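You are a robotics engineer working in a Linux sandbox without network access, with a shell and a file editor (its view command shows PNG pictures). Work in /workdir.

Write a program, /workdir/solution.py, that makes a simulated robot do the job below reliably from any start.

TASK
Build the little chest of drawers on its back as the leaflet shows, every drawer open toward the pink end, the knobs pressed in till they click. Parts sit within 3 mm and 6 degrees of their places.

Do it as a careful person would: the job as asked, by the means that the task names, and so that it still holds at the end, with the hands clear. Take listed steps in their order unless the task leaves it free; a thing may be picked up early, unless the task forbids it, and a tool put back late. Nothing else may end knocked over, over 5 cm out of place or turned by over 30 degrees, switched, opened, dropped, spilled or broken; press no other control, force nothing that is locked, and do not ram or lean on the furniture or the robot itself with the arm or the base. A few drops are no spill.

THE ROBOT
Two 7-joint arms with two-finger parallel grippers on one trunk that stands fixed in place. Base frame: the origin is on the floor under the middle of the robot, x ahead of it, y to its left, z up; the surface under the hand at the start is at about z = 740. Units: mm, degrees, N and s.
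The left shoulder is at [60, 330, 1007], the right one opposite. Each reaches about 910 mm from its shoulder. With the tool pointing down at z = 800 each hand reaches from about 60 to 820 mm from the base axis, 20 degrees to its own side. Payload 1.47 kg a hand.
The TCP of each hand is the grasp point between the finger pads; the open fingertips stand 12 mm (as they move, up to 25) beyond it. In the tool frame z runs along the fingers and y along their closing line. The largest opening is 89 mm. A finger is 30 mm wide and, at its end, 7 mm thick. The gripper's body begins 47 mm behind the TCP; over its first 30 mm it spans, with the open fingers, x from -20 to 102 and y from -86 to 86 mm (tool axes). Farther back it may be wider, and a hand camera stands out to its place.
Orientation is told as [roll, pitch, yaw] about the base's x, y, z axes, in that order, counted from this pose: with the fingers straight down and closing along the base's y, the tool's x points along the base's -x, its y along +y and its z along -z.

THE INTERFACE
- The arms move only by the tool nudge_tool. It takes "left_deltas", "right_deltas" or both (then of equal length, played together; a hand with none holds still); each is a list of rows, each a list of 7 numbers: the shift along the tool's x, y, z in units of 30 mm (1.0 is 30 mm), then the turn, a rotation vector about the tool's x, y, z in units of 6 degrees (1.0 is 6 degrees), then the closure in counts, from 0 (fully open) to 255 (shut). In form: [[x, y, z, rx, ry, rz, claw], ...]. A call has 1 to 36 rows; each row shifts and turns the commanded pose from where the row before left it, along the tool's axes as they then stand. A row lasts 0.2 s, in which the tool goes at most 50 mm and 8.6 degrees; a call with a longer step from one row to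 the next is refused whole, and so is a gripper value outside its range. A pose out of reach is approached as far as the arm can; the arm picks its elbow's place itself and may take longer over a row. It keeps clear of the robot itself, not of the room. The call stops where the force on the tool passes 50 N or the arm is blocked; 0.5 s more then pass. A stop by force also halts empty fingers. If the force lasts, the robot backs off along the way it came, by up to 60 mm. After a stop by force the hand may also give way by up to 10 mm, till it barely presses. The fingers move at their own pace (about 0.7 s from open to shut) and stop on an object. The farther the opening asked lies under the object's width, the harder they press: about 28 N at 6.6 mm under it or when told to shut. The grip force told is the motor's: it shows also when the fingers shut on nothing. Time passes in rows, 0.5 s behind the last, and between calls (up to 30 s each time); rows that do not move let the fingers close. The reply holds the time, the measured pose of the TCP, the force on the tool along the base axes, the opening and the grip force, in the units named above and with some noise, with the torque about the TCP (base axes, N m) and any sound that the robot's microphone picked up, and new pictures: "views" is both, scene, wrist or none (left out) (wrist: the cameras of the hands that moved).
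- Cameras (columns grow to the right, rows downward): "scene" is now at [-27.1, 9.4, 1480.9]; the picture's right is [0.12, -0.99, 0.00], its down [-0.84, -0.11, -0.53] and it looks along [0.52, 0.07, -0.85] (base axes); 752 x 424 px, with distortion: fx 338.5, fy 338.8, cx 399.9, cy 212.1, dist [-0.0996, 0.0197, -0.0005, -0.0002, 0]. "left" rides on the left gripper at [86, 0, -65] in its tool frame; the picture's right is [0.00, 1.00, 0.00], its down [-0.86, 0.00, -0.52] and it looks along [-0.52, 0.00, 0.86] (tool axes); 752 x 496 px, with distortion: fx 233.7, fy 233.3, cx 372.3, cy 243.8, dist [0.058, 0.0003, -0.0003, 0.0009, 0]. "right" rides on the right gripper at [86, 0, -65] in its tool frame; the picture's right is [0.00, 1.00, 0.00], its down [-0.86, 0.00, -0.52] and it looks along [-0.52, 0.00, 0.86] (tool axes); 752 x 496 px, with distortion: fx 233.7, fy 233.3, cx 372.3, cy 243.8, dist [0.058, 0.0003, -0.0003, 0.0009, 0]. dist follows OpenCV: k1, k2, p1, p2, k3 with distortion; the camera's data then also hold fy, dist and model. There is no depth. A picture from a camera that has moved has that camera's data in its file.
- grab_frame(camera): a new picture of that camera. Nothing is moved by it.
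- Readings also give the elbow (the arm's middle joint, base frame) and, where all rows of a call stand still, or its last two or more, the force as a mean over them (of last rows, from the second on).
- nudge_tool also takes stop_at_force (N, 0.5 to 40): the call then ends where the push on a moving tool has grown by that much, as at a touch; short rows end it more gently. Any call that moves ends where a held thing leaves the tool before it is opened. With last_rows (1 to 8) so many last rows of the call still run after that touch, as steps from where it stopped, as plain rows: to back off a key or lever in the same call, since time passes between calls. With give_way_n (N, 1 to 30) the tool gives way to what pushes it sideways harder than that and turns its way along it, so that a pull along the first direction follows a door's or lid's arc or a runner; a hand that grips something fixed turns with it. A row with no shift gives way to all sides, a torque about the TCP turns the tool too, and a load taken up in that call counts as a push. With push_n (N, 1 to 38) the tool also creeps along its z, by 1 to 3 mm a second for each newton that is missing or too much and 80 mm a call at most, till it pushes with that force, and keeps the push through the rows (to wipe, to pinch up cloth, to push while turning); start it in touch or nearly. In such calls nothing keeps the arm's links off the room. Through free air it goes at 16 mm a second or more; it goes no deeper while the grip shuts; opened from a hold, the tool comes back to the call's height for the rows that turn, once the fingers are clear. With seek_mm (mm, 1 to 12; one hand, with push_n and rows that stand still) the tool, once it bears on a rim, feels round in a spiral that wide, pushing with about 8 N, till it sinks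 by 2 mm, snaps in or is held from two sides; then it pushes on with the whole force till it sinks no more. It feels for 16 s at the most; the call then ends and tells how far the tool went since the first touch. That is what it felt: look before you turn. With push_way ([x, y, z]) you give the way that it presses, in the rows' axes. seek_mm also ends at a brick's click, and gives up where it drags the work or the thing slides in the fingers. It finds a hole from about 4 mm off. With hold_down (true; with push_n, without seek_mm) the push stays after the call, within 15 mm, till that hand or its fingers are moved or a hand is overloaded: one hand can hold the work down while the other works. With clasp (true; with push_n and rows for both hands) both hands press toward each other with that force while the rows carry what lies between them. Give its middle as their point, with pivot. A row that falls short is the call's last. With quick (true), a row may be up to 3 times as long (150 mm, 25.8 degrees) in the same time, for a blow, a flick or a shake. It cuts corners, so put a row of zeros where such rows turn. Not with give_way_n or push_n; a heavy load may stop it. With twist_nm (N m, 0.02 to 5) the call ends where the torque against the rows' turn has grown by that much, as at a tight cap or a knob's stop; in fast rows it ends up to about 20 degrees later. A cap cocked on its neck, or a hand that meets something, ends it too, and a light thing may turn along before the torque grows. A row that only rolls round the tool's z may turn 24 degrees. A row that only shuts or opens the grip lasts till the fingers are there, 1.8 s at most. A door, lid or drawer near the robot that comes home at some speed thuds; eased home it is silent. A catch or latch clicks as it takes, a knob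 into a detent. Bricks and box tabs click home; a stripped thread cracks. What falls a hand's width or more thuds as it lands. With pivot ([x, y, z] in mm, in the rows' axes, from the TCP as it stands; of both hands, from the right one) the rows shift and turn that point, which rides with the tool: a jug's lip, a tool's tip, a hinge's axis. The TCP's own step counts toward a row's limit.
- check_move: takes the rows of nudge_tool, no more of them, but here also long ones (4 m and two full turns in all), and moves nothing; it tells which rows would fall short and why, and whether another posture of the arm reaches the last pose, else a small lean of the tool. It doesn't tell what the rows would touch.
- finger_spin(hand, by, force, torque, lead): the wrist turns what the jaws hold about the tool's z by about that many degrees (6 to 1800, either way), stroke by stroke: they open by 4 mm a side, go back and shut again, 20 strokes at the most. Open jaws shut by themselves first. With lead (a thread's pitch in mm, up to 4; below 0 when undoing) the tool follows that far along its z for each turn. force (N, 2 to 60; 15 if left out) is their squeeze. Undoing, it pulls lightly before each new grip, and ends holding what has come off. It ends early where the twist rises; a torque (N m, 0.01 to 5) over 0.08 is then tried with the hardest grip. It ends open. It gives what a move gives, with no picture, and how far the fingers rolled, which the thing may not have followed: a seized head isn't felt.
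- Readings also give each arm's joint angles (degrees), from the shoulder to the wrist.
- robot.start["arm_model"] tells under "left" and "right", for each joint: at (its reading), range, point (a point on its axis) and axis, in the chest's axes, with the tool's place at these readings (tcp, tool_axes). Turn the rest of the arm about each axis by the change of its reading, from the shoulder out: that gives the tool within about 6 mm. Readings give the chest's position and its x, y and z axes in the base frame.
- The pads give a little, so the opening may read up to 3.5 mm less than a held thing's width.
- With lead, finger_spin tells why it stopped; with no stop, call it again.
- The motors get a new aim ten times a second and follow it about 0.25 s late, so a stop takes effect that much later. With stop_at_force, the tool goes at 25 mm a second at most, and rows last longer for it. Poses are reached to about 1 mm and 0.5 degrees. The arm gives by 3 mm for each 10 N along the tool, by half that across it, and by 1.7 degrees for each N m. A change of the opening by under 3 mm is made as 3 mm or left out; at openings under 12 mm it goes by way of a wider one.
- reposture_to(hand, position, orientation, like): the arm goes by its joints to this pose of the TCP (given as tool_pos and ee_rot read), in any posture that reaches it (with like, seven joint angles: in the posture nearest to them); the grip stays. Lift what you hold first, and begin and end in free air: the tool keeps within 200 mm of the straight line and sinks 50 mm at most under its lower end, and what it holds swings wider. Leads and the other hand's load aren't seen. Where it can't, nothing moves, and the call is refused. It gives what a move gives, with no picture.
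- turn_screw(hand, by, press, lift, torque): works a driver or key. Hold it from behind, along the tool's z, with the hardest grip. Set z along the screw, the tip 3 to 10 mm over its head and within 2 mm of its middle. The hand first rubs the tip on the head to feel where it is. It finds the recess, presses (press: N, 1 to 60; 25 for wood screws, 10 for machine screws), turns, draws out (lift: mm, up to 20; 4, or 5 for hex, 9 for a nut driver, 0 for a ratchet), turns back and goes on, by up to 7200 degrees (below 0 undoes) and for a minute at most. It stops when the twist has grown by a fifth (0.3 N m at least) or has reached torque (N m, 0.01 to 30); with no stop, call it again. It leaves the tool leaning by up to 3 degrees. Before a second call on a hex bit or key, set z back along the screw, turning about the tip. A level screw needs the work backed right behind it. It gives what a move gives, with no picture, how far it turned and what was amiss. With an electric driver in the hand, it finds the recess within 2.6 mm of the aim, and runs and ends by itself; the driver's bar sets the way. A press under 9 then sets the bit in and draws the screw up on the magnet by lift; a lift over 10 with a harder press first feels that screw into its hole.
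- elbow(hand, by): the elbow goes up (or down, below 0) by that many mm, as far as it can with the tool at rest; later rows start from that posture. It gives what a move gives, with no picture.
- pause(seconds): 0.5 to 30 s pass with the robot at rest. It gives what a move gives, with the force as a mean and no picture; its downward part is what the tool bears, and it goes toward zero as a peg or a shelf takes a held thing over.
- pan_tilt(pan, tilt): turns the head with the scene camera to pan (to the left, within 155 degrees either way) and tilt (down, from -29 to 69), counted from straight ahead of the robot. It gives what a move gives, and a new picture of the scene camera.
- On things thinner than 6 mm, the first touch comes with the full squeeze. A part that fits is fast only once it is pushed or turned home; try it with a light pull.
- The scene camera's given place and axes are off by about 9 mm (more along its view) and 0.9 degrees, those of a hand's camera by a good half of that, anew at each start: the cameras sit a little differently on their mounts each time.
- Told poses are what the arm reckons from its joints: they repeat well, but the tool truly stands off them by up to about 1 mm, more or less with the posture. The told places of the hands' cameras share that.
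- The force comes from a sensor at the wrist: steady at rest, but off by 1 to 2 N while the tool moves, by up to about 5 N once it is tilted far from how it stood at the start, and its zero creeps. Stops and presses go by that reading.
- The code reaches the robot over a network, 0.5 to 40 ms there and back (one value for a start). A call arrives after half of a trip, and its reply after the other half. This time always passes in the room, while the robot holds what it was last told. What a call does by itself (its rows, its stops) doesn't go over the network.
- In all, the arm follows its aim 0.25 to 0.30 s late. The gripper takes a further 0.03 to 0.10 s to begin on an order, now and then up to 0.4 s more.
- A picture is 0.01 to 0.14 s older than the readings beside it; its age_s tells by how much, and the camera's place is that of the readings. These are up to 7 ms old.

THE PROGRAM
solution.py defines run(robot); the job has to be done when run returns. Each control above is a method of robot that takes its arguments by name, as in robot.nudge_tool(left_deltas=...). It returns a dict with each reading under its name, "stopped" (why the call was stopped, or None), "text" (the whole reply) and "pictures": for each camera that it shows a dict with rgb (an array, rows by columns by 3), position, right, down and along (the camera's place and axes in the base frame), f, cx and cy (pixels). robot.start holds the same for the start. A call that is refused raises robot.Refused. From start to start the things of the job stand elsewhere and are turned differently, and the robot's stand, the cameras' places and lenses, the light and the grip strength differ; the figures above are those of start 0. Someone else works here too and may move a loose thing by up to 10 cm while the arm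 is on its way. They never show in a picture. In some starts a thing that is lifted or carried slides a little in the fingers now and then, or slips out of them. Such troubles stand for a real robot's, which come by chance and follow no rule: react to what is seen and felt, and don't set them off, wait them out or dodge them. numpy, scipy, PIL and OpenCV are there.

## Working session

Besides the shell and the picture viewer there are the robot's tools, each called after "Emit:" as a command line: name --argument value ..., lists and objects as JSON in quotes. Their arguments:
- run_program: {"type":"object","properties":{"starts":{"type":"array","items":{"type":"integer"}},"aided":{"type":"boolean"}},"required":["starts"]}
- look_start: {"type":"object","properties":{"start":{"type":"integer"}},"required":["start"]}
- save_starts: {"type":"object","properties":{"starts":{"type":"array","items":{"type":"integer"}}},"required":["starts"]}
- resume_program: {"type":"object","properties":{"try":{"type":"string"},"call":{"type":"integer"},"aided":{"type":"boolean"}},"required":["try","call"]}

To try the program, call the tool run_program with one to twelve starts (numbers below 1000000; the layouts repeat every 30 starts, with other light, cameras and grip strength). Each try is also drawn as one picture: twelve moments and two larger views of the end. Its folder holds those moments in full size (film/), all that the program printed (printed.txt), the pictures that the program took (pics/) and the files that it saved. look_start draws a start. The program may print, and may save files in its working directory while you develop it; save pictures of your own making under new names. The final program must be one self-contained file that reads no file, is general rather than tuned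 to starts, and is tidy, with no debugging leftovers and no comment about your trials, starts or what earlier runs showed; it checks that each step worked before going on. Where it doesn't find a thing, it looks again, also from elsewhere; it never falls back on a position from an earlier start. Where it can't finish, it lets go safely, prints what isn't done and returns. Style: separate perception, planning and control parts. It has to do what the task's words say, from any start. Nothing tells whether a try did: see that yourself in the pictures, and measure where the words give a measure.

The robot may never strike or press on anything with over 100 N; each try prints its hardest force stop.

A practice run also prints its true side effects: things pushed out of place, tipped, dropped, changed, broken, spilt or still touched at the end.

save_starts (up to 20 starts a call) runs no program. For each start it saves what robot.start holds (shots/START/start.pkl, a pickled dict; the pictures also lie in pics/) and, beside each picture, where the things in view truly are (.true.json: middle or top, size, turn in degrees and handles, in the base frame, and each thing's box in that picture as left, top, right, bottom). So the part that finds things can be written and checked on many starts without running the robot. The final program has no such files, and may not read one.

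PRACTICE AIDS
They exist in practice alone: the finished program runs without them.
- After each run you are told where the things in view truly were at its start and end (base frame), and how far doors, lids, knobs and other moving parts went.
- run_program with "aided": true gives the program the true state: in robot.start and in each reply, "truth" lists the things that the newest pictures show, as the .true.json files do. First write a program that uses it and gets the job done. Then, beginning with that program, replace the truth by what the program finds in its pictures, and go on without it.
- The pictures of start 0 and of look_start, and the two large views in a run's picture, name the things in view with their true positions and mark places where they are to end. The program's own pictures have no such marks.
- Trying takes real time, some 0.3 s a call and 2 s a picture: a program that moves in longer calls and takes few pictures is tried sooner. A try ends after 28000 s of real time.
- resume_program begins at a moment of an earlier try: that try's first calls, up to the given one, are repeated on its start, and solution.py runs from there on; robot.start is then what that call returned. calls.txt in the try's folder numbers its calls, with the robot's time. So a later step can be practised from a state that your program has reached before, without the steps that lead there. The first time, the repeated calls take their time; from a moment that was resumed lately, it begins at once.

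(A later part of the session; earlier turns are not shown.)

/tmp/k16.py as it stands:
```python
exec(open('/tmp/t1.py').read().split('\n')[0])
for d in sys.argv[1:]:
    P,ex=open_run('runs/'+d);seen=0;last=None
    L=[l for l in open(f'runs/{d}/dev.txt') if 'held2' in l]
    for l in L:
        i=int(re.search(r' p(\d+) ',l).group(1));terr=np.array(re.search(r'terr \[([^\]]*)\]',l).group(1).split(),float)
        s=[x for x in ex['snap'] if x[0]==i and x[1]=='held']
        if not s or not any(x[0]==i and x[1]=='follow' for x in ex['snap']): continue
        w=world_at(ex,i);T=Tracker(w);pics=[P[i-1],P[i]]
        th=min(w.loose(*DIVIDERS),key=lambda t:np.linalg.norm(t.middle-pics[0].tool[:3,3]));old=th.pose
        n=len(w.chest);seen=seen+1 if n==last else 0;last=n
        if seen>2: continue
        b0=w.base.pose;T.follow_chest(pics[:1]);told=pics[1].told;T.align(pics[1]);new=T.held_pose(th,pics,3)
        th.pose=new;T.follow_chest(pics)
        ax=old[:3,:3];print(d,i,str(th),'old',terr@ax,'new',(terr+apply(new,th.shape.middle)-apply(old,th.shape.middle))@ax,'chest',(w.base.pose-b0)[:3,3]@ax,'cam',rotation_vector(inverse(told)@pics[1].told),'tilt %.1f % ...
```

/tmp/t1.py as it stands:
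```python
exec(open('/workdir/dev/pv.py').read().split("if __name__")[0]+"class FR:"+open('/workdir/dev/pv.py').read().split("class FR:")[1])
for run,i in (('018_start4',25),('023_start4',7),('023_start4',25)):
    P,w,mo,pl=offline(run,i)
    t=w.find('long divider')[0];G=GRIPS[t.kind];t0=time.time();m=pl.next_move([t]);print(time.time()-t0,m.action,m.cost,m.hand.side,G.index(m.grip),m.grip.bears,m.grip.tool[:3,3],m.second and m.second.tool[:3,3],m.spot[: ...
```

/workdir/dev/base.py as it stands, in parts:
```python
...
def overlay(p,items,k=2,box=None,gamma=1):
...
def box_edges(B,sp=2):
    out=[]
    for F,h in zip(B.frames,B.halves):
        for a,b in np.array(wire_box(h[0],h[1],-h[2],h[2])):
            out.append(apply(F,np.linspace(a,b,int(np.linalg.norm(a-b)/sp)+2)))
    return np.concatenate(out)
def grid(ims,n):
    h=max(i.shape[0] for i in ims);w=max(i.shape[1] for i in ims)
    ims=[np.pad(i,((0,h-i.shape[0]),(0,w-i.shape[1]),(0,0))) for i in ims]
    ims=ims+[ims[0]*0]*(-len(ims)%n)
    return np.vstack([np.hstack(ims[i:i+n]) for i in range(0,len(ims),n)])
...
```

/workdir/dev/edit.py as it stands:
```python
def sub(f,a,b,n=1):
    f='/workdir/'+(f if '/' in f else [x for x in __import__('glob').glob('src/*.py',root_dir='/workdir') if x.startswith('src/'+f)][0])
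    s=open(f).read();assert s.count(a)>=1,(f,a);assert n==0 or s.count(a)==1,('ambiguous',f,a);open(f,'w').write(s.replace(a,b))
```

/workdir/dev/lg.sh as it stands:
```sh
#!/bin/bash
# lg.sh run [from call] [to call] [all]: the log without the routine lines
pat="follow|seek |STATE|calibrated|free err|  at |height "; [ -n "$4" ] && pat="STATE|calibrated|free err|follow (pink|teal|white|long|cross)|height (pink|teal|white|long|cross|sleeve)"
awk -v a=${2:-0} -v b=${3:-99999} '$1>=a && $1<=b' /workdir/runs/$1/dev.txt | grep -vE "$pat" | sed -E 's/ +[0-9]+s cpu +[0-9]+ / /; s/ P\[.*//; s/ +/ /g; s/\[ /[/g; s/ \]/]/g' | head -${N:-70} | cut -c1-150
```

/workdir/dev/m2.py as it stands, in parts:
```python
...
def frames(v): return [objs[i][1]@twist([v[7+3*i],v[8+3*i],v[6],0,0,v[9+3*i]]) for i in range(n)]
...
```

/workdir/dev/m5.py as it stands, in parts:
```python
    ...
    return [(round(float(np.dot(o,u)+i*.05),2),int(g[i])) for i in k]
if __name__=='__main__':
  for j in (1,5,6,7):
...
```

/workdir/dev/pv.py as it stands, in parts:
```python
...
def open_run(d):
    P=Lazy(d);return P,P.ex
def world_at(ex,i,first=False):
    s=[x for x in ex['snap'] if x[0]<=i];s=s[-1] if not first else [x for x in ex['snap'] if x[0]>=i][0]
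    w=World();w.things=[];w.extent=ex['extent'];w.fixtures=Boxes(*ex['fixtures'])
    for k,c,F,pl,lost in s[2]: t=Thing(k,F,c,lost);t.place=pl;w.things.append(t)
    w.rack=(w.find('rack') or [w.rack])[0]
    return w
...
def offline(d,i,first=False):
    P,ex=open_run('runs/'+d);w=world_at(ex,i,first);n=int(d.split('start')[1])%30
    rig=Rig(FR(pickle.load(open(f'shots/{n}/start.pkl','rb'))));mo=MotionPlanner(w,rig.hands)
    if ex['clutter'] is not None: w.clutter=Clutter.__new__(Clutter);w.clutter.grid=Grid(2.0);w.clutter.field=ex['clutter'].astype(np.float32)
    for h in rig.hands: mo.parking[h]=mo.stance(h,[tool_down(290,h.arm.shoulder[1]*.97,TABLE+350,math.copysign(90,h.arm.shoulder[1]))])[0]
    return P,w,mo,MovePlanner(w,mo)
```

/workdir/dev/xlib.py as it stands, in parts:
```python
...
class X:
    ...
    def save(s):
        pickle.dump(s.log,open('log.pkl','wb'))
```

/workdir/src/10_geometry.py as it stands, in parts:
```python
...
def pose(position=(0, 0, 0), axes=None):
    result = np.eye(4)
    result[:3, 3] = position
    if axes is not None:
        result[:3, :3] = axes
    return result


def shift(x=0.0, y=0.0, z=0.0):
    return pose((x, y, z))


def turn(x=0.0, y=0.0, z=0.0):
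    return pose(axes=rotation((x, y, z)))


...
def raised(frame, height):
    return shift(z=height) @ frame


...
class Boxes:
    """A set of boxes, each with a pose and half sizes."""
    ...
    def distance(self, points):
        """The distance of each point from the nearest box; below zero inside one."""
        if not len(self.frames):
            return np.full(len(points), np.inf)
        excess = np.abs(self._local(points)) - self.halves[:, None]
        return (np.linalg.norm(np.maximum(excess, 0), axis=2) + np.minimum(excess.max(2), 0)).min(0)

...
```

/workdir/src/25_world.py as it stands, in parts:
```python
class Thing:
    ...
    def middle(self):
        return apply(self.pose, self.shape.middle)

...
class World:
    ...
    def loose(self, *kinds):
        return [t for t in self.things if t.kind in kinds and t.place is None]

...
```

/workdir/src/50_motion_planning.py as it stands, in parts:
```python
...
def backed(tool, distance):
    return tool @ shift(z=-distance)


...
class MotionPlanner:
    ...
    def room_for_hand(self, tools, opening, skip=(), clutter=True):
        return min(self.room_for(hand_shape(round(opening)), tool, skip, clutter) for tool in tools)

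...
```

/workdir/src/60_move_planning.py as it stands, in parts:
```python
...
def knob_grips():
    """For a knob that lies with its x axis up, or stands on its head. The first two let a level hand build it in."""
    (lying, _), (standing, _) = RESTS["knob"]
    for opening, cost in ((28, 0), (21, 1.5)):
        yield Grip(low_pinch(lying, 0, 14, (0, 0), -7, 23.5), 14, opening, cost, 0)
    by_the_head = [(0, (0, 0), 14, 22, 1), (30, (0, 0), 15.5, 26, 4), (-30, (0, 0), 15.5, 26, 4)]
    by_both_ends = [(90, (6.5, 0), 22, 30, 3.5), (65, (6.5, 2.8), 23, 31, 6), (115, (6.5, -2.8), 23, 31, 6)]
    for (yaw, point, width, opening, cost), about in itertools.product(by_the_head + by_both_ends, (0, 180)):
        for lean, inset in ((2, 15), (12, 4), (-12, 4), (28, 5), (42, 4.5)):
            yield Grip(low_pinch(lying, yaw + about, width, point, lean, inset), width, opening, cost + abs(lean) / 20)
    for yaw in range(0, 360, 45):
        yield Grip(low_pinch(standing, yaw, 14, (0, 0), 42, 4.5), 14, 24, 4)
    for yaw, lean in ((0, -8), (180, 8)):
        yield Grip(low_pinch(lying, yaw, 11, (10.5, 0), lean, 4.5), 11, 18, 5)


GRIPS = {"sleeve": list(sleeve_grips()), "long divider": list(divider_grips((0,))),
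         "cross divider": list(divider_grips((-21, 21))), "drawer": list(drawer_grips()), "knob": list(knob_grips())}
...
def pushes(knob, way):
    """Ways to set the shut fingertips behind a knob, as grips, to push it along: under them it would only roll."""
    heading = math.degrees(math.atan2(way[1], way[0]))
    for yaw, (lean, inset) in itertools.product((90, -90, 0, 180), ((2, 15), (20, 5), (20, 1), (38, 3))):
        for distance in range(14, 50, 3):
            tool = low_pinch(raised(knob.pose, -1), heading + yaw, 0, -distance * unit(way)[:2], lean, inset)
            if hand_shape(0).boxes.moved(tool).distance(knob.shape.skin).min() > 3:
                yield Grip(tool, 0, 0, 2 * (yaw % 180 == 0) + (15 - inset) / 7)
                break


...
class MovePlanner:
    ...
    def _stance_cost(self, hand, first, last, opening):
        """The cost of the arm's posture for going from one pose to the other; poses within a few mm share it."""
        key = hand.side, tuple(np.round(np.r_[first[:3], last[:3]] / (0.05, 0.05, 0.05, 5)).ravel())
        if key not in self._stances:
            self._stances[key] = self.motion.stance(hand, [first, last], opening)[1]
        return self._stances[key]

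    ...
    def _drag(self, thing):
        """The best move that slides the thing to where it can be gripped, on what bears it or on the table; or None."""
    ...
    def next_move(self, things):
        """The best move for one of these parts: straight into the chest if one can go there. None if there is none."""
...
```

```bash
cd /workdir && cp /tmp/t1.py dev/tmp_t1.py; cp /tmp/k15.py /tmp/k16.py dev/; cat > /tmp/n1.py <<'E'
exec(open('/tmp/t1.py').read().split('\n')[0])
P,w,mo,pl=offline('042_start24',134)
print(w.extent)
for c,h in zip(w.fixtures.frames,w.fixtures.halves): print(np.round(c[:3],2),h)
t=[t for t in w.loose('knob')][0]
print(t.middle,t.lost)
print('fix',w.fixtures.distance(t.middle[None]),'clut',w.clutter.distance(t.middle[None]))
for n,g in enumerate(GRIPS['knob']):
    tool=t.pose@g.tool
    if tool[2,2]>-.5: continue
    tools=[tool,backed(tool,25)]
    print(n,g.cost,round(mo.room_for_hand(tools,g.opening,[t]),1),round(mo.room_for_hand(tools,g.opening,[t],clutter=False),1),[round(pl._stance_cost(h,backed(tool,60),tool,g.opening),1) for h in mo.hands])
E
python3 /tmp/n1.py 2>&1 | head -70; grep -n "class Boxes" -A45 src/10_geometry.py
```

```text
(np.float64(312.0), np.float64(944.0), np.float64(-640.0), np.float64(488.0))
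[[   1.    0.    0.  450.]
 [   0.    1.    0.  638.]
 [   0.    0.    1. 1250.]] [1050.  150. 1250.]
[[   1.    0.    0. 1094.]
 [   0.    1.    0.    0.]
 [   0.    0.    1. 1250.]] [ 150. 1500. 1250.]
[[  0.87  -0.04   0.48 935.93]
 [  0.03   1.     0.02 114.21]
 [ -0.48   0.     0.87 750.18]] [200.   219.15 222.5 ]
[ 734.26 -138.52  747.  ] True
fix [25.43] clut [180.97]
0 0 -61.4 -61.4 [inf, inf]
1 1.5 -61.4 -61.4 [inf, inf]
2 1.1 -46.5 -46.5 [inf, np.float64(0.0)]
3 1.6 -34.0 -34.0 [inf, np.float64(0.0)]
4 1.6 -56.1 -56.1 [inf, inf]
5 2.4 -7.7 -7.7 [inf, np.float64(0.0)]
6 3.1 -6.2 -6.2 [inf, np.float64(0.0)]
7 1.1 -15.1 -15.1 [inf, inf]
8 1.6 -22.4 -22.4 [inf, inf]
9 1.6 -9.3 -9.3 [inf, np.float64(0.2)]
10 2.4 -46.0 -46.0 [inf, inf]
11 3.1 -74.0 -74.0 [inf, inf]
12 4.1 -27.5 -27.5 [inf, np.float64(0.1)]
13 4.6 -16.7 -16.7 [inf, np.float64(0.0)]
14 4.6 -41.4 -41.4 [inf, inf]
15 5.4 -8.2 -8.2 [inf, np.float64(0.0)]
16 6.1 -4.6 -4.6 [inf, np.float64(0.0)]
17 4.1 -10.1 -10.1 [inf, np.float64(0.6)]
18 4.6 -15.9 -15.9 [inf, inf]
19 4.6 -10.6 -10.6 [inf, np.float64(0.0)]
20 5.4 -39.5 -39.5 [inf, inf]
21 6.1 -59.6 -59.6 [inf, inf]
22 4.1 -11.8 -11.8 [inf, np.float64(0.0)]
23 4.6 -12.0 -12.0 [inf, np.float64(0.0)]
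24 4.6 -15.0 -15.0 [inf, inf]
25 5.4 -6.6 -6.6 [inf, np.float64(0.0)]
26 6.1 -6.2 -6.2 [inf, np.float64(0.2)]
27 4.1 -11.8 -11.8 [inf, inf]
28 4.6 -12.3 -12.3 [inf, inf]
29 4.6 -12.0 -12.0 [inf, np.float64(1.6)]
30 5.4 -39.6 -39.6 [inf, inf]
31 6.1 -56.1 -56.1 [inf, inf]
32 3.6 -21.5 -21.5 [inf, np.float64(0.1)]
33 4.1 -22.0 -22.0 [inf, inf]
34 4.1 -23.7 -23.7 [inf, np.float64(0.0)]
35 4.9 -7.8 -7.8 [inf, inf]
36 5.6 -5.1 -5.1 [inf, inf]
37 3.6 -24.6 -24.6 [inf, np.float64(0.0)]
38 4.1 -23.7 -23.7 [inf, np.float64(0.0)]
39 4.1 -22.0 -22.0 [inf, inf]
40 4.9 -24.5 -24.5 [inf, np.float64(0.0)]
41 5.6 -21.0 -21.0 [np.float64(0.1), np.float64(0.0)]
42 6.1 -6.3 -6.3 [inf, np.float64(0.1)]
43 6.6 -4.5 -4.5 [inf, np.float64(0.0)]
44 6.6 -13.5 -13.5 [inf, np.float64(0.0)]
45 7.4 -0.9 -0.9 [inf, inf]
46 8.1 1.4 1.4 [inf, inf]
47 6.1 -9.7 -9.7 [inf, np.float64(0.1)]
48 6.6 -13.5 -13.5 [inf, np.float64(0.0)]
49 6.6 -4.5 -4.5 [inf, np.float64(0.0)]
50 7.4 -27.0 -27.0 [inf, np.float64(0.3)]
51 8.1 -34.3 -34.3 [np.float64(0.2), inf]
52 6.1 -22.0 -22.0 [inf, np.float64(0.3)]
53 6.6 -21.3 -21.3 [inf, inf]
54 6.6 -17.8 -17.8 [inf, np.float64(0.0)]
55 7.4 -28.1 -28.1 [inf, inf]
56 8.1 -25.6 -25.6 [inf, inf]
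57 6.1 -18.6 -18.6 [inf, np.float64(0.0)]
97:class Boxes:
98-    """A set of boxes, each with a pose and half sizes."""
99-
100-    def __init__(self, frames=(), halves=()):
101-        self.frames = np.array(frames, float).reshape(-1, 4, 4)
102-        self.halves = np.array(halves, float).reshape(-1, 3)
103-
104-    @staticmethod
105-    def spanning(*spans):
106-        """Upright boxes, each given as (x0, x1, y0, y1, z0, z1)."""
107-        limits = np.array(spans, float).reshape(-1, 3, 2)
108-        return Boxes([pose(c) for c in limits.mean(2)], np.abs(limits[:, :, 1] - limits[:, :, 0]) / 2)
109-
110-    def __add__(self, other):
111-        return Boxes(np.concatenate([self.frames, other.frames]), np.concatenate([self.halves, other.halves]))
112-
113-    def moved(self, frame):
114-        return Boxes(frame @ self.frames, self.halves)
115-
116-    def grown(self, margin):
117-        return Boxes(self.frames, np.maximum(self.halves + margin, 0.01))
118-
119-    def corners(self):
120-        signs = np.array(list(itertools.product((-1, 1), repeat=3)))
121-        return np.array([apply(frame, signs * half) for frame, half in zip(self.frames, self.halves)])
122-
123-    def _local(self, points):
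124-        return (points[None] - self.frames[:, None, :3, 3]) @ self.frames[:, :3, :3]
125-
126-    def distance(self, points):
127-        """The distance of each point from the nearest box; below zero inside one."""
128-        if not len(self.frames):
129-            return np.full(len(points), np.inf)
130-        excess = np.abs(self._local(points)) - self.halves[:, None]
131-        return (np.linalg.norm(np.maximum(excess, 0), axis=2) + np.minimum(excess.max(2), 0)).min(0)
132-
133-    def reach(self, eye, points):
134-        """After what share of the way from the eye to each point the line meets a box; infinite if it meets none."""
135-        if not len(self.frames):
136-            return np.full(len(points), np.inf)
137-        start = self._local(eye[None])
138-        way = self._local(points) - start
139-        way[np.abs(way) < 1e-9] = 1e-9
140-        a, b = (-self.halves[:, None] - start) / way, (self.halves[:, None] - start) / way
141-        enter, leave = np.minimum(a, b).max(2), np.maximum(a, b).min(2)
142-        return np.where((enter < leave) & (enter > 0), enter, np.inf).min(0)
```

```bash
cd /workdir && cat > /tmp/n2.py <<'E'
exec(open('/tmp/t1.py').read().split('\n')[0])
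P,ex=open_run('runs/042_start24');w=world_at(ex,134)
import inspect
B=Boxes(w.fixtures.frames[2:],w.fixtures.halves[2:])
ims=[overlay(P[i],box_edges(B),1,None,0.8) for i in (134,135,136,137,138,139)]
vt.save('v/a.png',grid(ims,2))
E
grep -n "def box_edges" -A8 dev/base.py; grep -n "def overlay" -A22 dev/base.py; python3 /tmp/n2.py; grep -n "def hand_shape" -B3 -A32 src/20_models.py
```

```text
15:def box_edges(B,sp=2):
16-    out=[]
17-    for F,h in zip(B.frames,B.halves):
18-        for a,b in np.array(wire_box(h[0],h[1],-h[2],h[2])):
19-            out.append(apply(F,np.linspace(a,b,int(np.linalg.norm(a-b)/sp)+2)))
20-    return np.concatenate(out)
21-def grid(ims,n):
22-    h=max(i.shape[0] for i in ims);w=max(i.shape[1] for i in ims)
23-    ims=[np.pad(i,((0,h-i.shape[0]),(0,w-i.shape[1]),(0,0))) for i in ims]
6:def overlay(p,items,k=2,box=None,gamma=1):
7-    im=cv2.resize(p.rgb,None,fx=k,fy=k,interpolation=cv2.INTER_CUBIC)
8-    if gamma!=1: im=(255*(im/255.)**gamma).astype(np.uint8)
9-    for it in items:
10-        if isinstance(it,np.ndarray): uv=p.project(it);col=(255,255,0)
11-        else: o=Outline(p,*it);uv=p.project(apply(it[1],o.points));col=(255,0,0)
12-        for u in uv: cv2.circle(im,(int(round((u[0]+.5)*k-.5)),int(round((u[1]+.5)*k-.5))),1 if k>2 else 0,col,-1)
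13-    if box: im=im[box[1]*k:box[3]*k,box[0]*k:box[2]*k]
14-    return im
15-def box_edges(B,sp=2):
16-    out=[]
17-    for F,h in zip(B.frames,B.halves):
18-        for a,b in np.array(wire_box(h[0],h[1],-h[2],h[2])):
19-            out.append(apply(F,np.linspace(a,b,int(np.linalg.norm(a-b)/sp)+2)))
20-    return np.concatenate(out)
21-def grid(ims,n):
22-    h=max(i.shape[0] for i in ims);w=max(i.shape[1] for i in ims)
23-    ims=[np.pad(i,((0,h-i.shape[0]),(0,w-i.shape[1]),(0,0))) for i in ims]
24-    ims=ims+[ims[0]*0]*(-len(ims)%n)
25-    return np.vstack([np.hstack(ims[i:i+n]) for i in range(0,len(ims),n)])
26-exec(open('dev/x_common.py').read())
27-def load_run(d):
28-    """pictures of a run in the order taken, with fresh cameras"""
150-
151-
152-@functools.lru_cache(maxsize=None)
153:def hand_shape(opening):
154-    """The whole hand at an opening in whole mm."""
155-    return Shape(finger_boxes(opening) + PALM + CAMERA_BODY, [], coarseness=16.0)
156-
157-
158-# Balls that cover the left arm: (joint that carries it, x, y and z from the shoulder with all joints at zero, radius)
159-ARM_BALLS = np.array([(2, 0, 0, 130, 64), (3, 10, 0, 220, 58), (3, 52, -12, 293, 56), (4, 52, 66, 293, 53),
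160-                      (4, -22, 66, 335, 52), (4, -25, 15, 375, 54), (5, -25, 0, 440, 48), (5, -25, 15, 510, 50),
161-                      (5, -25, 55, 570, 45), (5, -25, 55, 635, 46), (6, -25, -5, 635, 46), (6, -101, 0, 635, 54),
162-                      (6, -101, 0, 690, 44)], float)
163-
164-# The robot's own stand: the arms' columns and the head's mast
165-STAND = Boxes.spanning((-10, 130, 260, 400, TABLE, 1080), (-10, 130, -400, -260, TABLE, 1080),
166-                       (-130, 30, -80, 80, TABLE, 1550))
167-
168-
169-class Arm:
170-    """Kinematics of a seven-joint arm with a spherical shoulder and an offset wrist."""
171-
172-    def __init__(self, model, chest):
173-        self.limits = np.array(model["range"], float)
174-        self.limits[5, 0] = -4      # the wrist stays bent one way: the robot carries no load through to the other
175-        link, points, axes = np.eye(4), [], []
176-        for at, point, axis in zip(model["at"], np.array(model["point"]), unit(model["axis"])):
177-            points.append(apply(link, point))
178-            axes.append(link[:3, :3] @ axis)
179-            link = link @ pose(point) @ turn(*(-at * axis)) @ pose(-point)
180-        self.shoulder = apply(chest, points[0])
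181-        self.balls = ARM_BALLS[:, 1:4] * (1, np.sign(self.shoulder[1]), 1)
182-        self.signs = np.sign([axis[2 - k % 2] for k, axis in enumerate(axes)])
183-        self.points = (np.array(points) - points[0]) * (1, 0, 1)
184-        self.tool = pose((apply(link, model["tcp"]) - points[0]) * (1, 0, 1), np.diag([-1.0, -1.0, 1.0]))
185-Traceback (most recent call last):
  File "/tmp/n2.py", line 5, in <module>
    ims=[overlay(P[i],box_edges(B),1,None,0.8) for i in (134,135,136,137,138,139)]
         ~~~~~~~^^^^^^^^^^^^^^^^^^^^^^^^^^^^^^
  File "<string>", line 12, in overlay
IndexError: invalid index to scalar variable.
```

View /workdir/v/a.png

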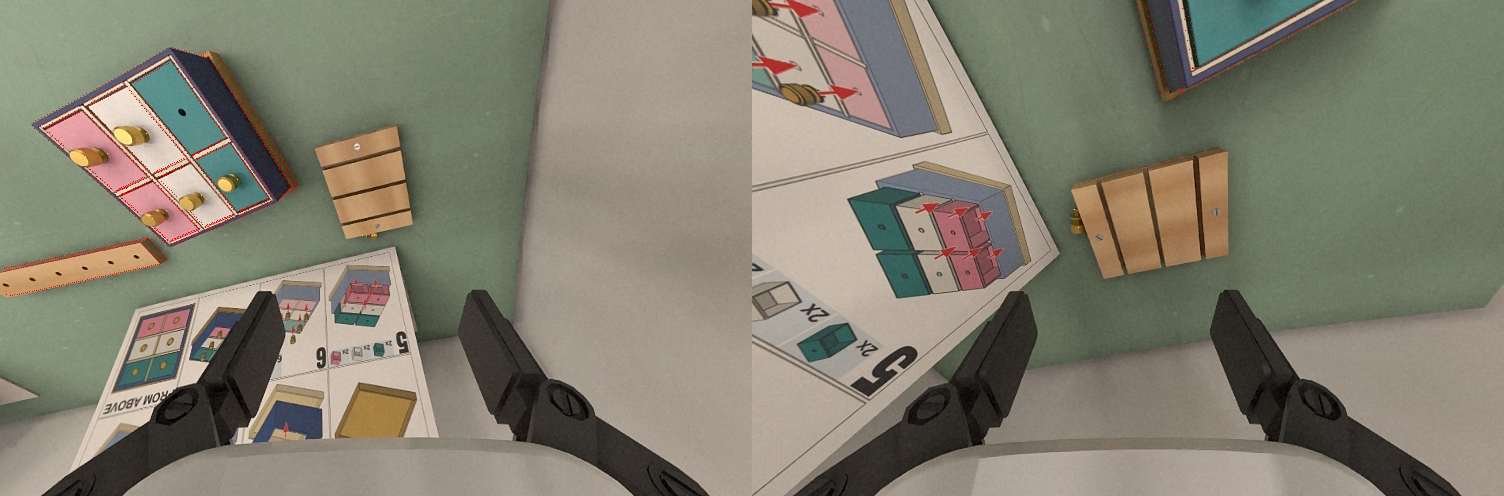

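```bash
cd /workdir && sed -i 's/overlay(P\[i\],box_edges(B)/overlay(P[i],[box_edges(B)]/; s/(134,135,136,137,138,139)/(135,136,137,138)/' /tmp/n2.py && python3 /tmp/n2.py; sed -n 120,150p src/20_models.py
```

```text
    "back": back_shape(),
    "sleeve": sleeve_shape(),
    "long divider": divider_shape(129, (-ROW / 2, ROW / 2), (DEPTH / 2, DEPTH)),
    "cross divider": divider_shape(118, (0,), (0, DEPTH / 2)),
    "drawer": drawer_shape(),
    "knob": knob_shape(),
    "rack": Shape(Boxes.spanning((-45, 45, -56.5, 56.5, 0, 20)), []),
    "strip": Shape(Boxes.spanning((-110, 110, -18, 18, 0, 12)), wire_box(110, 18, 0, 12)),
}

DIVIDERS = ("long divider", "cross divider")

WIDEST = 89.0


def fingertip(opening):
    """How far the fingertips stand beyond the TCP."""
    return float(np.interp(opening, (0, 14, 19, 33, 47, 68, 89), (24.2, 25, 25, 24.5, 23, 18.9, 12)))


def finger_boxes(opening):
    """The pads, their brackets and their links, in the tool's axes."""
    tip, inner = fingertip(opening), opening / 2
    spans = [(-15, 15, inner, inner + 7, tip - 45, tip), (-8.5, 8.5, inner + 7, inner + 13, tip - 45, tip - 7),
             (-15, 15, inner, inner + 18, tip - 62, tip - 42), (-9, 9, inner + 8, 56 + 0.34 * opening, -95, tip - 62)]
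    return Boxes.spanning(*[(x0, x1, s * y0, s * y1, z0, z1) for x0, x1, y0, y1, z0, z1 in spans for s in (1, -1)])


PALM = Boxes.spanning((-23, 23, -50, 50, -80, -47), (-38, 38, -52, 52, -180, -80), (-57, -30, -17, 17, -135, -73))
CAMERA_BODY = Boxes.spanning((70, 104, -18, 18, -106, -60), (35, 75, -6, 6, -125, -85))
```

View /workdir/v/a.png

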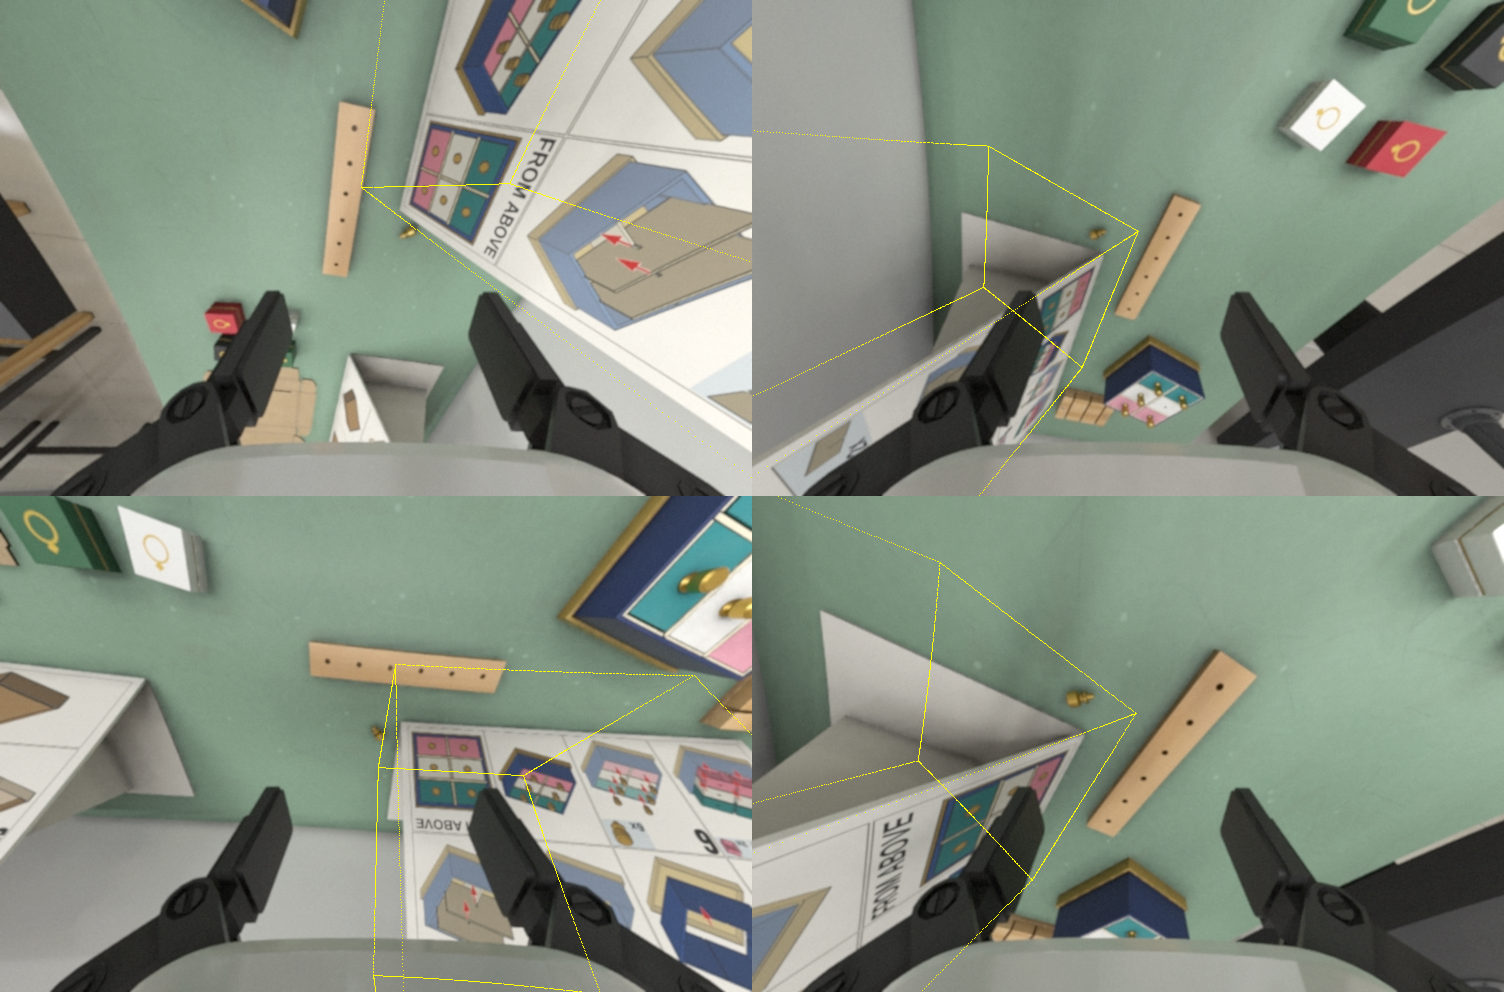

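```bash
cd /workdir && cat /tmp/k15.py; cat src/50_motion_planning.py
```

```text
exec(open('/tmp/t1.py').read().split('\n')[0])
racks={7:(489,400),8:(639,300),9:(639,300),10:(589,350),12:(589,400)}
rng=np.random.default_rng(int(sys.argv[1]) if len(sys.argv)>1 else 0)
for n,(x0,y0) in racks.items():
    P,ex=open_run(f'runs/039_start{n}');P,w,mo,pl=offline(f'039_start{n}',len(P)-1)
    pics=[P[i] for i in range(4,14) if P.files[i]]
    for p in pics: p.camera.correction=[e for e,f in zip(P.log,P.files) if f and f.endswith(p.name)][-1]['correction']
    w.extent,w.fixtures=measure_room(pics)
    k=w.loose('knob')[0] if w.loose('knob') else w.find('knob')[0];k.place=None;k.lost=False
    if n in (7,8,10):
        t=pl._takes(k,k.pose,GRIPS['knob'],daring=True);print(n,'real',sorted((round(c,1),h.side,GRIPS['knob'].index(g)) for (h,g),c in t.items())[:5])
    bad=[];tot=0;t0=time.time()
    while tot<60:
        x,y=(rng.uniform(x0+60,x0+240),rng.uniform(y0-620,y0-30));k.pose=flat_pose(x,y,0,rng.uniform(0,360))@RESTS['knob'][0][0]
        if mo.room_for(k.shape,raised(k.pose,.6),[k])<8 or w.fixtures.distance(k.skin).min()<12: continue
        tot+=1;t=pl._takes(k,k.pose,GRIPS['knob'],daring=True)
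        if not t: bad.append((round(x-x0),round(y-y0),round(yaw_of(k.pose@turn(y=90))),round(w.fixtures.distance(k.middle[None])[0])))
    print(n,len(bad),bad,round(time.time()-t0))

# ======================================================================================
# Planning: room for the hand and the arm, postures, and routes between them
# ======================================================================================

HAND_DOWN = np.diag([-1.0, 1.0, -1.0])


def tool_down(x, y, z, yaw):
    return flat_pose(x, y, z, yaw) @ pose(axes=HAND_DOWN)


def backed(tool, distance):
    return tool @ shift(z=-distance)


def vantage(point, yaw, height, slant):
    """The tool's pose at that height over the table for a picture of a point, seen with that slope from upright."""
    return tool_down(point[0], point[1], TABLE + height, yaw) @ shift(x=slant * (height + 35) - 86)


def posture_cost(joints):
    """Prefers a raised elbow and joints well inside their ranges."""
    def beyond(values, limit):
        return np.maximum(values - limit, 0)

    q = joints.T
    return ((q[2] / 60) ** 2 + (beyond(np.abs(q[0]), 70) / 40) ** 2 + (beyond(np.abs(q[6]), 135) / 15) ** 2
            + (beyond(np.abs(q[4]), 140) / 20) ** 2 + (beyond(-q[5], 60) / 20) ** 2 + (beyond(q[5], 125) / 20) ** 2
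            + (beyond(q[3], 150) / 15) ** 2 + (beyond(-q[3], -50) / 20) ** 2 + (beyond(-q[1], 45) / 25) ** 2)


class MotionPlanner:
    """Answers where a hand fits, how its arm can stand there, and how it gets there.

    `parking` holds each arm's joint angles for waiting."""

    def __init__(self, world, hands):
        self.world, self.hands = world, hands
        self.parking = {}

    def room_for(self, shape, frame, skip=(), clutter=True):
        """How far a shape at that pose keeps from everything but the table and the things skipped."""
        points = apply(frame, shape.skin)
        if points[:, 2].min() < TABLE - 0.5:
            return points[:, 2].min() - TABLE
        near = [t for t in self.world.things
                if t not in skip and not t.lost and np.linalg.norm(t.middle - frame[:3, 3]) < 260]
        room = self.world.distance(points, self.world.solids(skip, near=frame[:3, 3]), clutter).min()
        if near:
            room = min(room, shape.boxes.moved(frame).distance(np.concatenate([t.skin for t in near])).min())
        return room

    def room_for_hand(self, tools, opening, skip=(), clutter=True):
        return min(self.room_for(hand_shape(round(opening)), tool, skip, clutter) for tool in tools)

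    def other(self, hand):
        return self.hands[1 - self.hands.index(hand)]

    @staticmethod
    def _outline(hand, tools, opening, cargo):
        """Points on the hand and its cargo for each of the tool's poses."""
        points = hand_shape(round(opening)).skin[::5]
        if cargo is not None:
            points = np.vstack([points, apply(cargo[1], cargo[0].shape.hull.surface(30.0))])
        return apply_each(tools, points)

    def room_for_arm(self, hand, joints, opening, cargo=None, whole=False):
        """For rows of joint angles: the arm's distance from the room and the robot; if `whole`, the hand's too."""
        tools, balls = hand.arm.body(joints)
        radii = ARM_BALLS[:, 4]
        outline = self._outline(hand, tools, opening, cargo)
        solids = self.world.solids([h.load for h in self.hands] + [cargo and cargo[0]], coarse=True)
        room = (np.minimum(self.world.distance(balls, solids), balls[:, :, 2] - TABLE) - radii).min(1)
        if whole:
            room = np.minimum(room, np.minimum(self.world.distance(outline, solids), outline[:, :, 2] - TABLE).min(1))

        def apart(points, sizes, others, other_sizes):
            distances = np.linalg.norm(points[:, :, None] - others[:, None], axis=3)
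            return (distances - np.reshape(sizes, (-1, 1)) - other_sizes).min((1, 2))

        other = self.other(hand)
        other_tool, other_balls = other.arm.body(other.joints if whole else self.parking.get(other, other.joints))
        other_hand = hand_shape(round(other.opening)).boxes.moved(other_tool[0]) + STAND
        if other.load is not None:
            other_hand += other.load.shape.hull.moved(other_tool[0] @ other.grip)
        rooms = [room, apart(balls, radii, other_balls, radii), apart(outline, 0, other_balls, radii),
                 apart(outline, 0, balls[:, :8], radii[:8]), apart(balls[:, 9:], radii[9:], balls[:, :2], radii[:2]),
                 other_hand.distance(outline.reshape(-1, 3)).reshape(len(tools), -1).min(1),
                 (other_hand.distance(balls[:, 2:].reshape(-1, 3)).reshape(len(tools), -1) - radii[2:]).min(1)]
        return np.min(rooms, 0)

    def stance(self, hand, tools, opening=WIDEST, cargo=None, beside=False):
        """The best posture at the first pose from which the arm goes straight on to the others, and its cost.

        The other arm is taken to be parked, unless this one is to stand `beside` it."""
        if np.linalg.norm(tools[-1][:3, 3] - hand.arm.shoulder) > 920:
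            return None, math.inf
        options = [hand.arm.postures(tool) for tool in tools]
        if not all(len(o) for o in options):
            return None, math.inf
        first = options[0][np.argsort(posture_cost(options[0]))[:160:2]]
        cost, current = np.zeros(len(first)), first
        for others in [first] + options[1:]:
            jumps = np.linalg.norm(current[:, None] - others[None], axis=2)
            current = others[jumps.argmin(1)]
            room = self.room_for_arm(hand, current, opening, cargo, beside)
            cost = np.maximum(cost, posture_cost(current) + (np.maximum(50 - room, 0) / 18) ** 2)
            cost[(room < 10) | (jumps.min(1) > 70)] = math.inf
        best = np.argmin(cost + np.linalg.norm(first - hand.joints, axis=1) / 400)
        return (first[best], cost[best]) if cost[best] < 12 else (None, math.inf)

    def lookout(self, hand, point, yaw, height, slant):
        """The tool's pose nearest to that vantage which the arm reaches with ease; None if there is none."""
        for share, swing in itertools.product(np.arange(0, 0.6, 0.06), (0, 25, -25)):
            tool = vantage(point + share * (hand.arm.shoulder - point), yaw + swing, height, slant)
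            if self.room_for_hand([tool], WIDEST) > 30 and self.stance(hand, [tool])[1] < 3:
                return tool
        return None

    def side_view(self, hand, board):
        """The posture from which the hand's camera sees the face of a board in the other hand; None if there is none."""
        best = None, 6.0
        for swing, side, height in itertools.product((0, 25, -25, 50, -50), (90, -90), (160, 200)):
            joints, cost = self.stance(hand, [vantage(board.middle, yaw_of(board.pose) + side + swing, height, 1.4)], beside=True)
            best = min(best, (joints, cost + abs(swing) / 25), key=lambda option: option[1])
        return best[0]

    def toucher(self, point):
        """The hand and the tool's pose for touching a point from above with the shut fingertips."""
        tools = [tool_down(*point, yaw) @ shift(z=-fingertip(0)) for yaw in range(0, 360, 30)]
        return min(itertools.product(self.hands, tools), key=lambda option: self.stance(
            option[0], [raised(option[1], 60), option[1]], 0)[1] + max(20 - self.room_for_hand([raised(option[1], 20)], 0), 0))

    def route(self, hand, goal, attempt=0):
        """Postures that lead the arm by its joints to the goal, clear of everything; None if none is found."""
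        start, cargo = hand.joints, hand.cargo
        ends = self.room_for_arm(hand, np.array([start, goal]), hand.opening, cargo, True)

        def steps(a, b, size):
            return np.linspace(a, b, int(np.abs(b - a).max() / size) + 2)

        def free(stops):
            path = np.concatenate([steps(a, b, 4.0) for a, b in zip(stops, stops[1:])])
            away = [np.abs(path - end).max(1) for end in (start, goal)]
            needed = np.min([np.full(len(path), 22.0)] + [e - 3 + 0.5 * a for e, a in zip(ends, away)], 0)
            return (self.room_for_arm(hand, path, hand.opening, cargo, True) > needed).all()

        def lifted(joints, height):
            options = hand.arm.postures(raised(hand.arm.body(joints)[0][0], height))
            return options[np.linalg.norm(options - joints, axis=1).argmin()] if len(options) else joints

        def candidates():
            yield []
            for height in (60, 140):
                yield [lifted((start + goal) / 2, height)]
                yield [lifted(start, height), lifted(goal, height)]
            dice = np.random.default_rng(attempt)
            low, high = hand.arm.limits[:, 0] + 12, hand.arm.limits[:, 1] - 12
            for k in range(150):
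                middle = np.clip((start + goal) / 2 + dice.normal(0, 12 + k / 5, 7), low, high)
                yield [lifted(start, 60), middle, lifted(goal, 60)] if k % 2 else [middle]

        for vias in itertools.islice(candidates(), attempt, None):
            stops = [start] + vias + [goal]
            if free(stops):
                return [q for a, b in zip(stops, stops[1:]) for q in steps(a, b, 100.0)[1:]]
        return None
```

```bash
cd /workdir && python3 - <<'E'
exec(open('/workdir/dev/edit.py').read())
sub('60',"((2, 15), (12, 4), (-12, 4), (28, 5), (42, 4.5))","((2, 15), (12, 4), (-12, 4), (28, 5), (-26, 5), (42, 4.5))")
sub('60',"((2, 15), (20, 5), (20, 1), (38, 3))","((2, 15), (20, 5), (-20, 5), (20, 1), (38, 3))")
E
cat > /tmp/n3.py <<'E'
exec(open('/tmp/t1.py').read().split('\n')[0])
def show(m,t0):
    print(None if m is None else (m.action,m.hand.side,round(m.cost,1),GRIPS[m.thing.kind].index(m.grip) if m.grip in GRIPS[m.thing.kind] else '-',None if m.spot is None else np.round(m.spot[:3,3]),np.round((m.thing.pose@m.grip.tool)[:3,2],2)),round(time.time()-t0))
if __name__=='__main__':
    P,w,mo,pl=offline('042_start24',134)
    t=w.loose('knob')[0];t.lost=False
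    t0=time.time();show(pl.next_move([t]),t0)
    t0=time.time();show(pl._drag(t),t0)
E
python3 /tmp/n3.py; N=40 dev/lg.sh 042_start21 140 172 all | cut -c1-200
```

```text
None 9
None 4
 141 p40 follow sleeve True m0.84 d1.3/0.1 terr [0.29 1.17 -0.03] -0.2 
 141 p40 PLAN build in cross divider [627.06 402.87 775.96] left g3 c0.0 place [0. 21.5] 180
 144 p40 at left [630. 424. 873.] q[-9. 27. -0. 96. -0. 58. 81.]
 151 p42 shut 2.8 g20.8
 154 p42 HEARD ['thud']
 154 p42 STOP reposture_to stopped (left hand): the held thing left the tool; the commanded pose is now the measured one
 154 p42 FAILED the left arm was stopped on its way: stopped (left hand): the held thing left the tool; the commanded pose is now the measured one
 155 p42 shut 0.0 g19.2
 164 p45 anyhow cross divider True [588.01 304.7 750.94] up[0. 0.95 0.31] terr [0.01 1.7 1.94] -0.1
 171 p47 anyhow cross divider True [587.81 304.12 749.78] up[-0. 0.96 0.27] terr [-0.19 1.12 0.78] -0.3
 171 p47 follow sleeve True m0.72 d0.5/0.2 terr [-0.16 0.96 -0.03] -0.3 
 171 p47 PLAN none
 171 p47 PLAN none
 171 p47 FAILED no hand can bring the cross divider to its place
```

```bash
cd /workdir && python3 dev/pv.py 042_start21 42,43,45,46 1
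```

```text
(no output)
```

View /workdir/v/a.png

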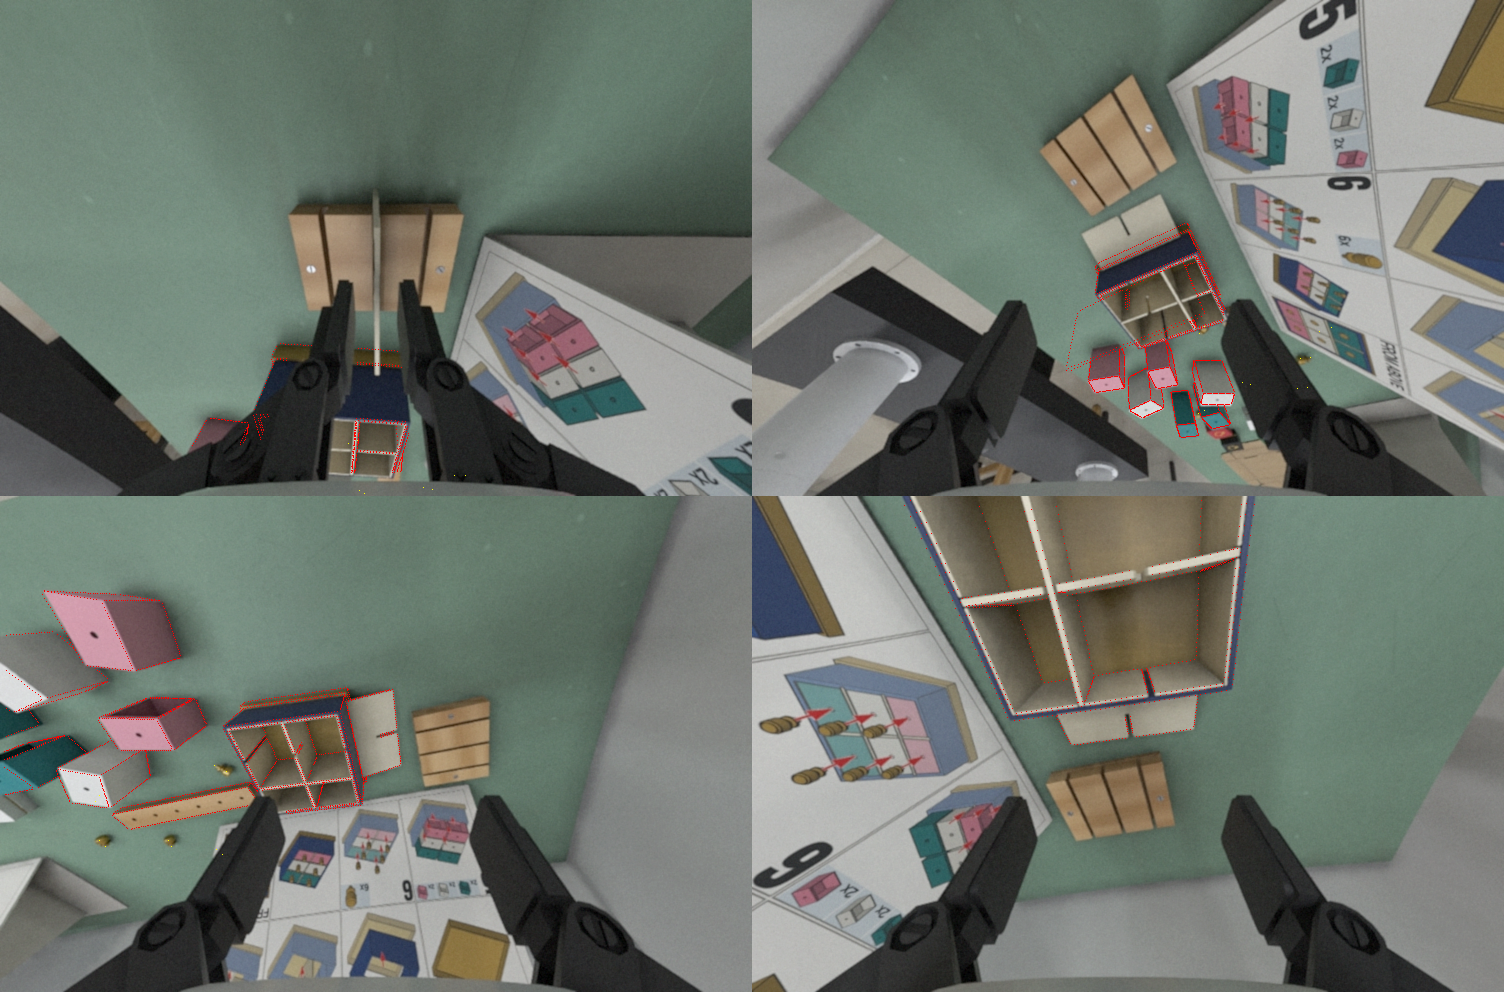

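```bash
cd /workdir && cat dev/base.py | head -5; cat > /tmp/n4.py <<'E'
exec(open('/tmp/t1.py').read().split('\n')[0])
P,w,mo,pl=offline('042_start24',134)
t=w.loose('knob')[0];t.lost=False
print(len(GRIPS['knob']))
for n,g in enumerate(GRIPS['knob']):
    tool=t.pose@g.tool
    if tool[2,2]>-.5: continue
    tools=[tool,backed(tool,25)]
    r=mo.room_for_hand(tools,g.opening,[t])
    if r>-3: print(n,g.cost,round(r,1),np.round(tool[:3,2],2),[round(pl._stance_cost(h,backed(tool,60),tool,g.opening),1) for h in mo.hands])
for yaw in range(150,331,30):
    way=turn(z=yaw)@shift(x=30)@turn(z=-yaw)
    for g in pushes(t,way[:3,3]):
        tools = [pose(share * way[:3, 3]) @ t.pose @ g.tool for share in (0, 0.5, 1)]
        room = mo.room_for_hand([raised(tool, 1) for tool in tools], g.opening, [t])
        if room>-3: print(yaw,round(room,1),np.round(tools[0][:3,2],2),[round(pl._stance_cost(h,raised(tools[0],60),tools[-1],0),1) for h in mo.hands])
E
python3 /tmp/n4.py
```

```text
import glob,sys,pickle,json,time,os
os.chdir('/workdir')
for _f in sorted(glob.glob('src/*.py')): exec(compile(open(_f).read(),_f,'exec'))
sys.path.insert(0,'dev'); import vt
np.set_printoptions(suppress=True,precision=2,linewidth=170)
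84
53 7.4 -0.9 [-0.13  0.45 -0.88] [inf, inf]
55 8.1 1.4 [-0.18  0.64 -0.74] [inf, inf]
60 7.3 -1.2 [-0.12  0.42 -0.9 ] [inf, np.float64(0.3)]
180 -2.8 [ 0.    0.62 -0.79] [inf, np.float64(0.0)]
180 2.6 [ 0.62  0.   -0.79] [inf, np.float64(0.0)]
```

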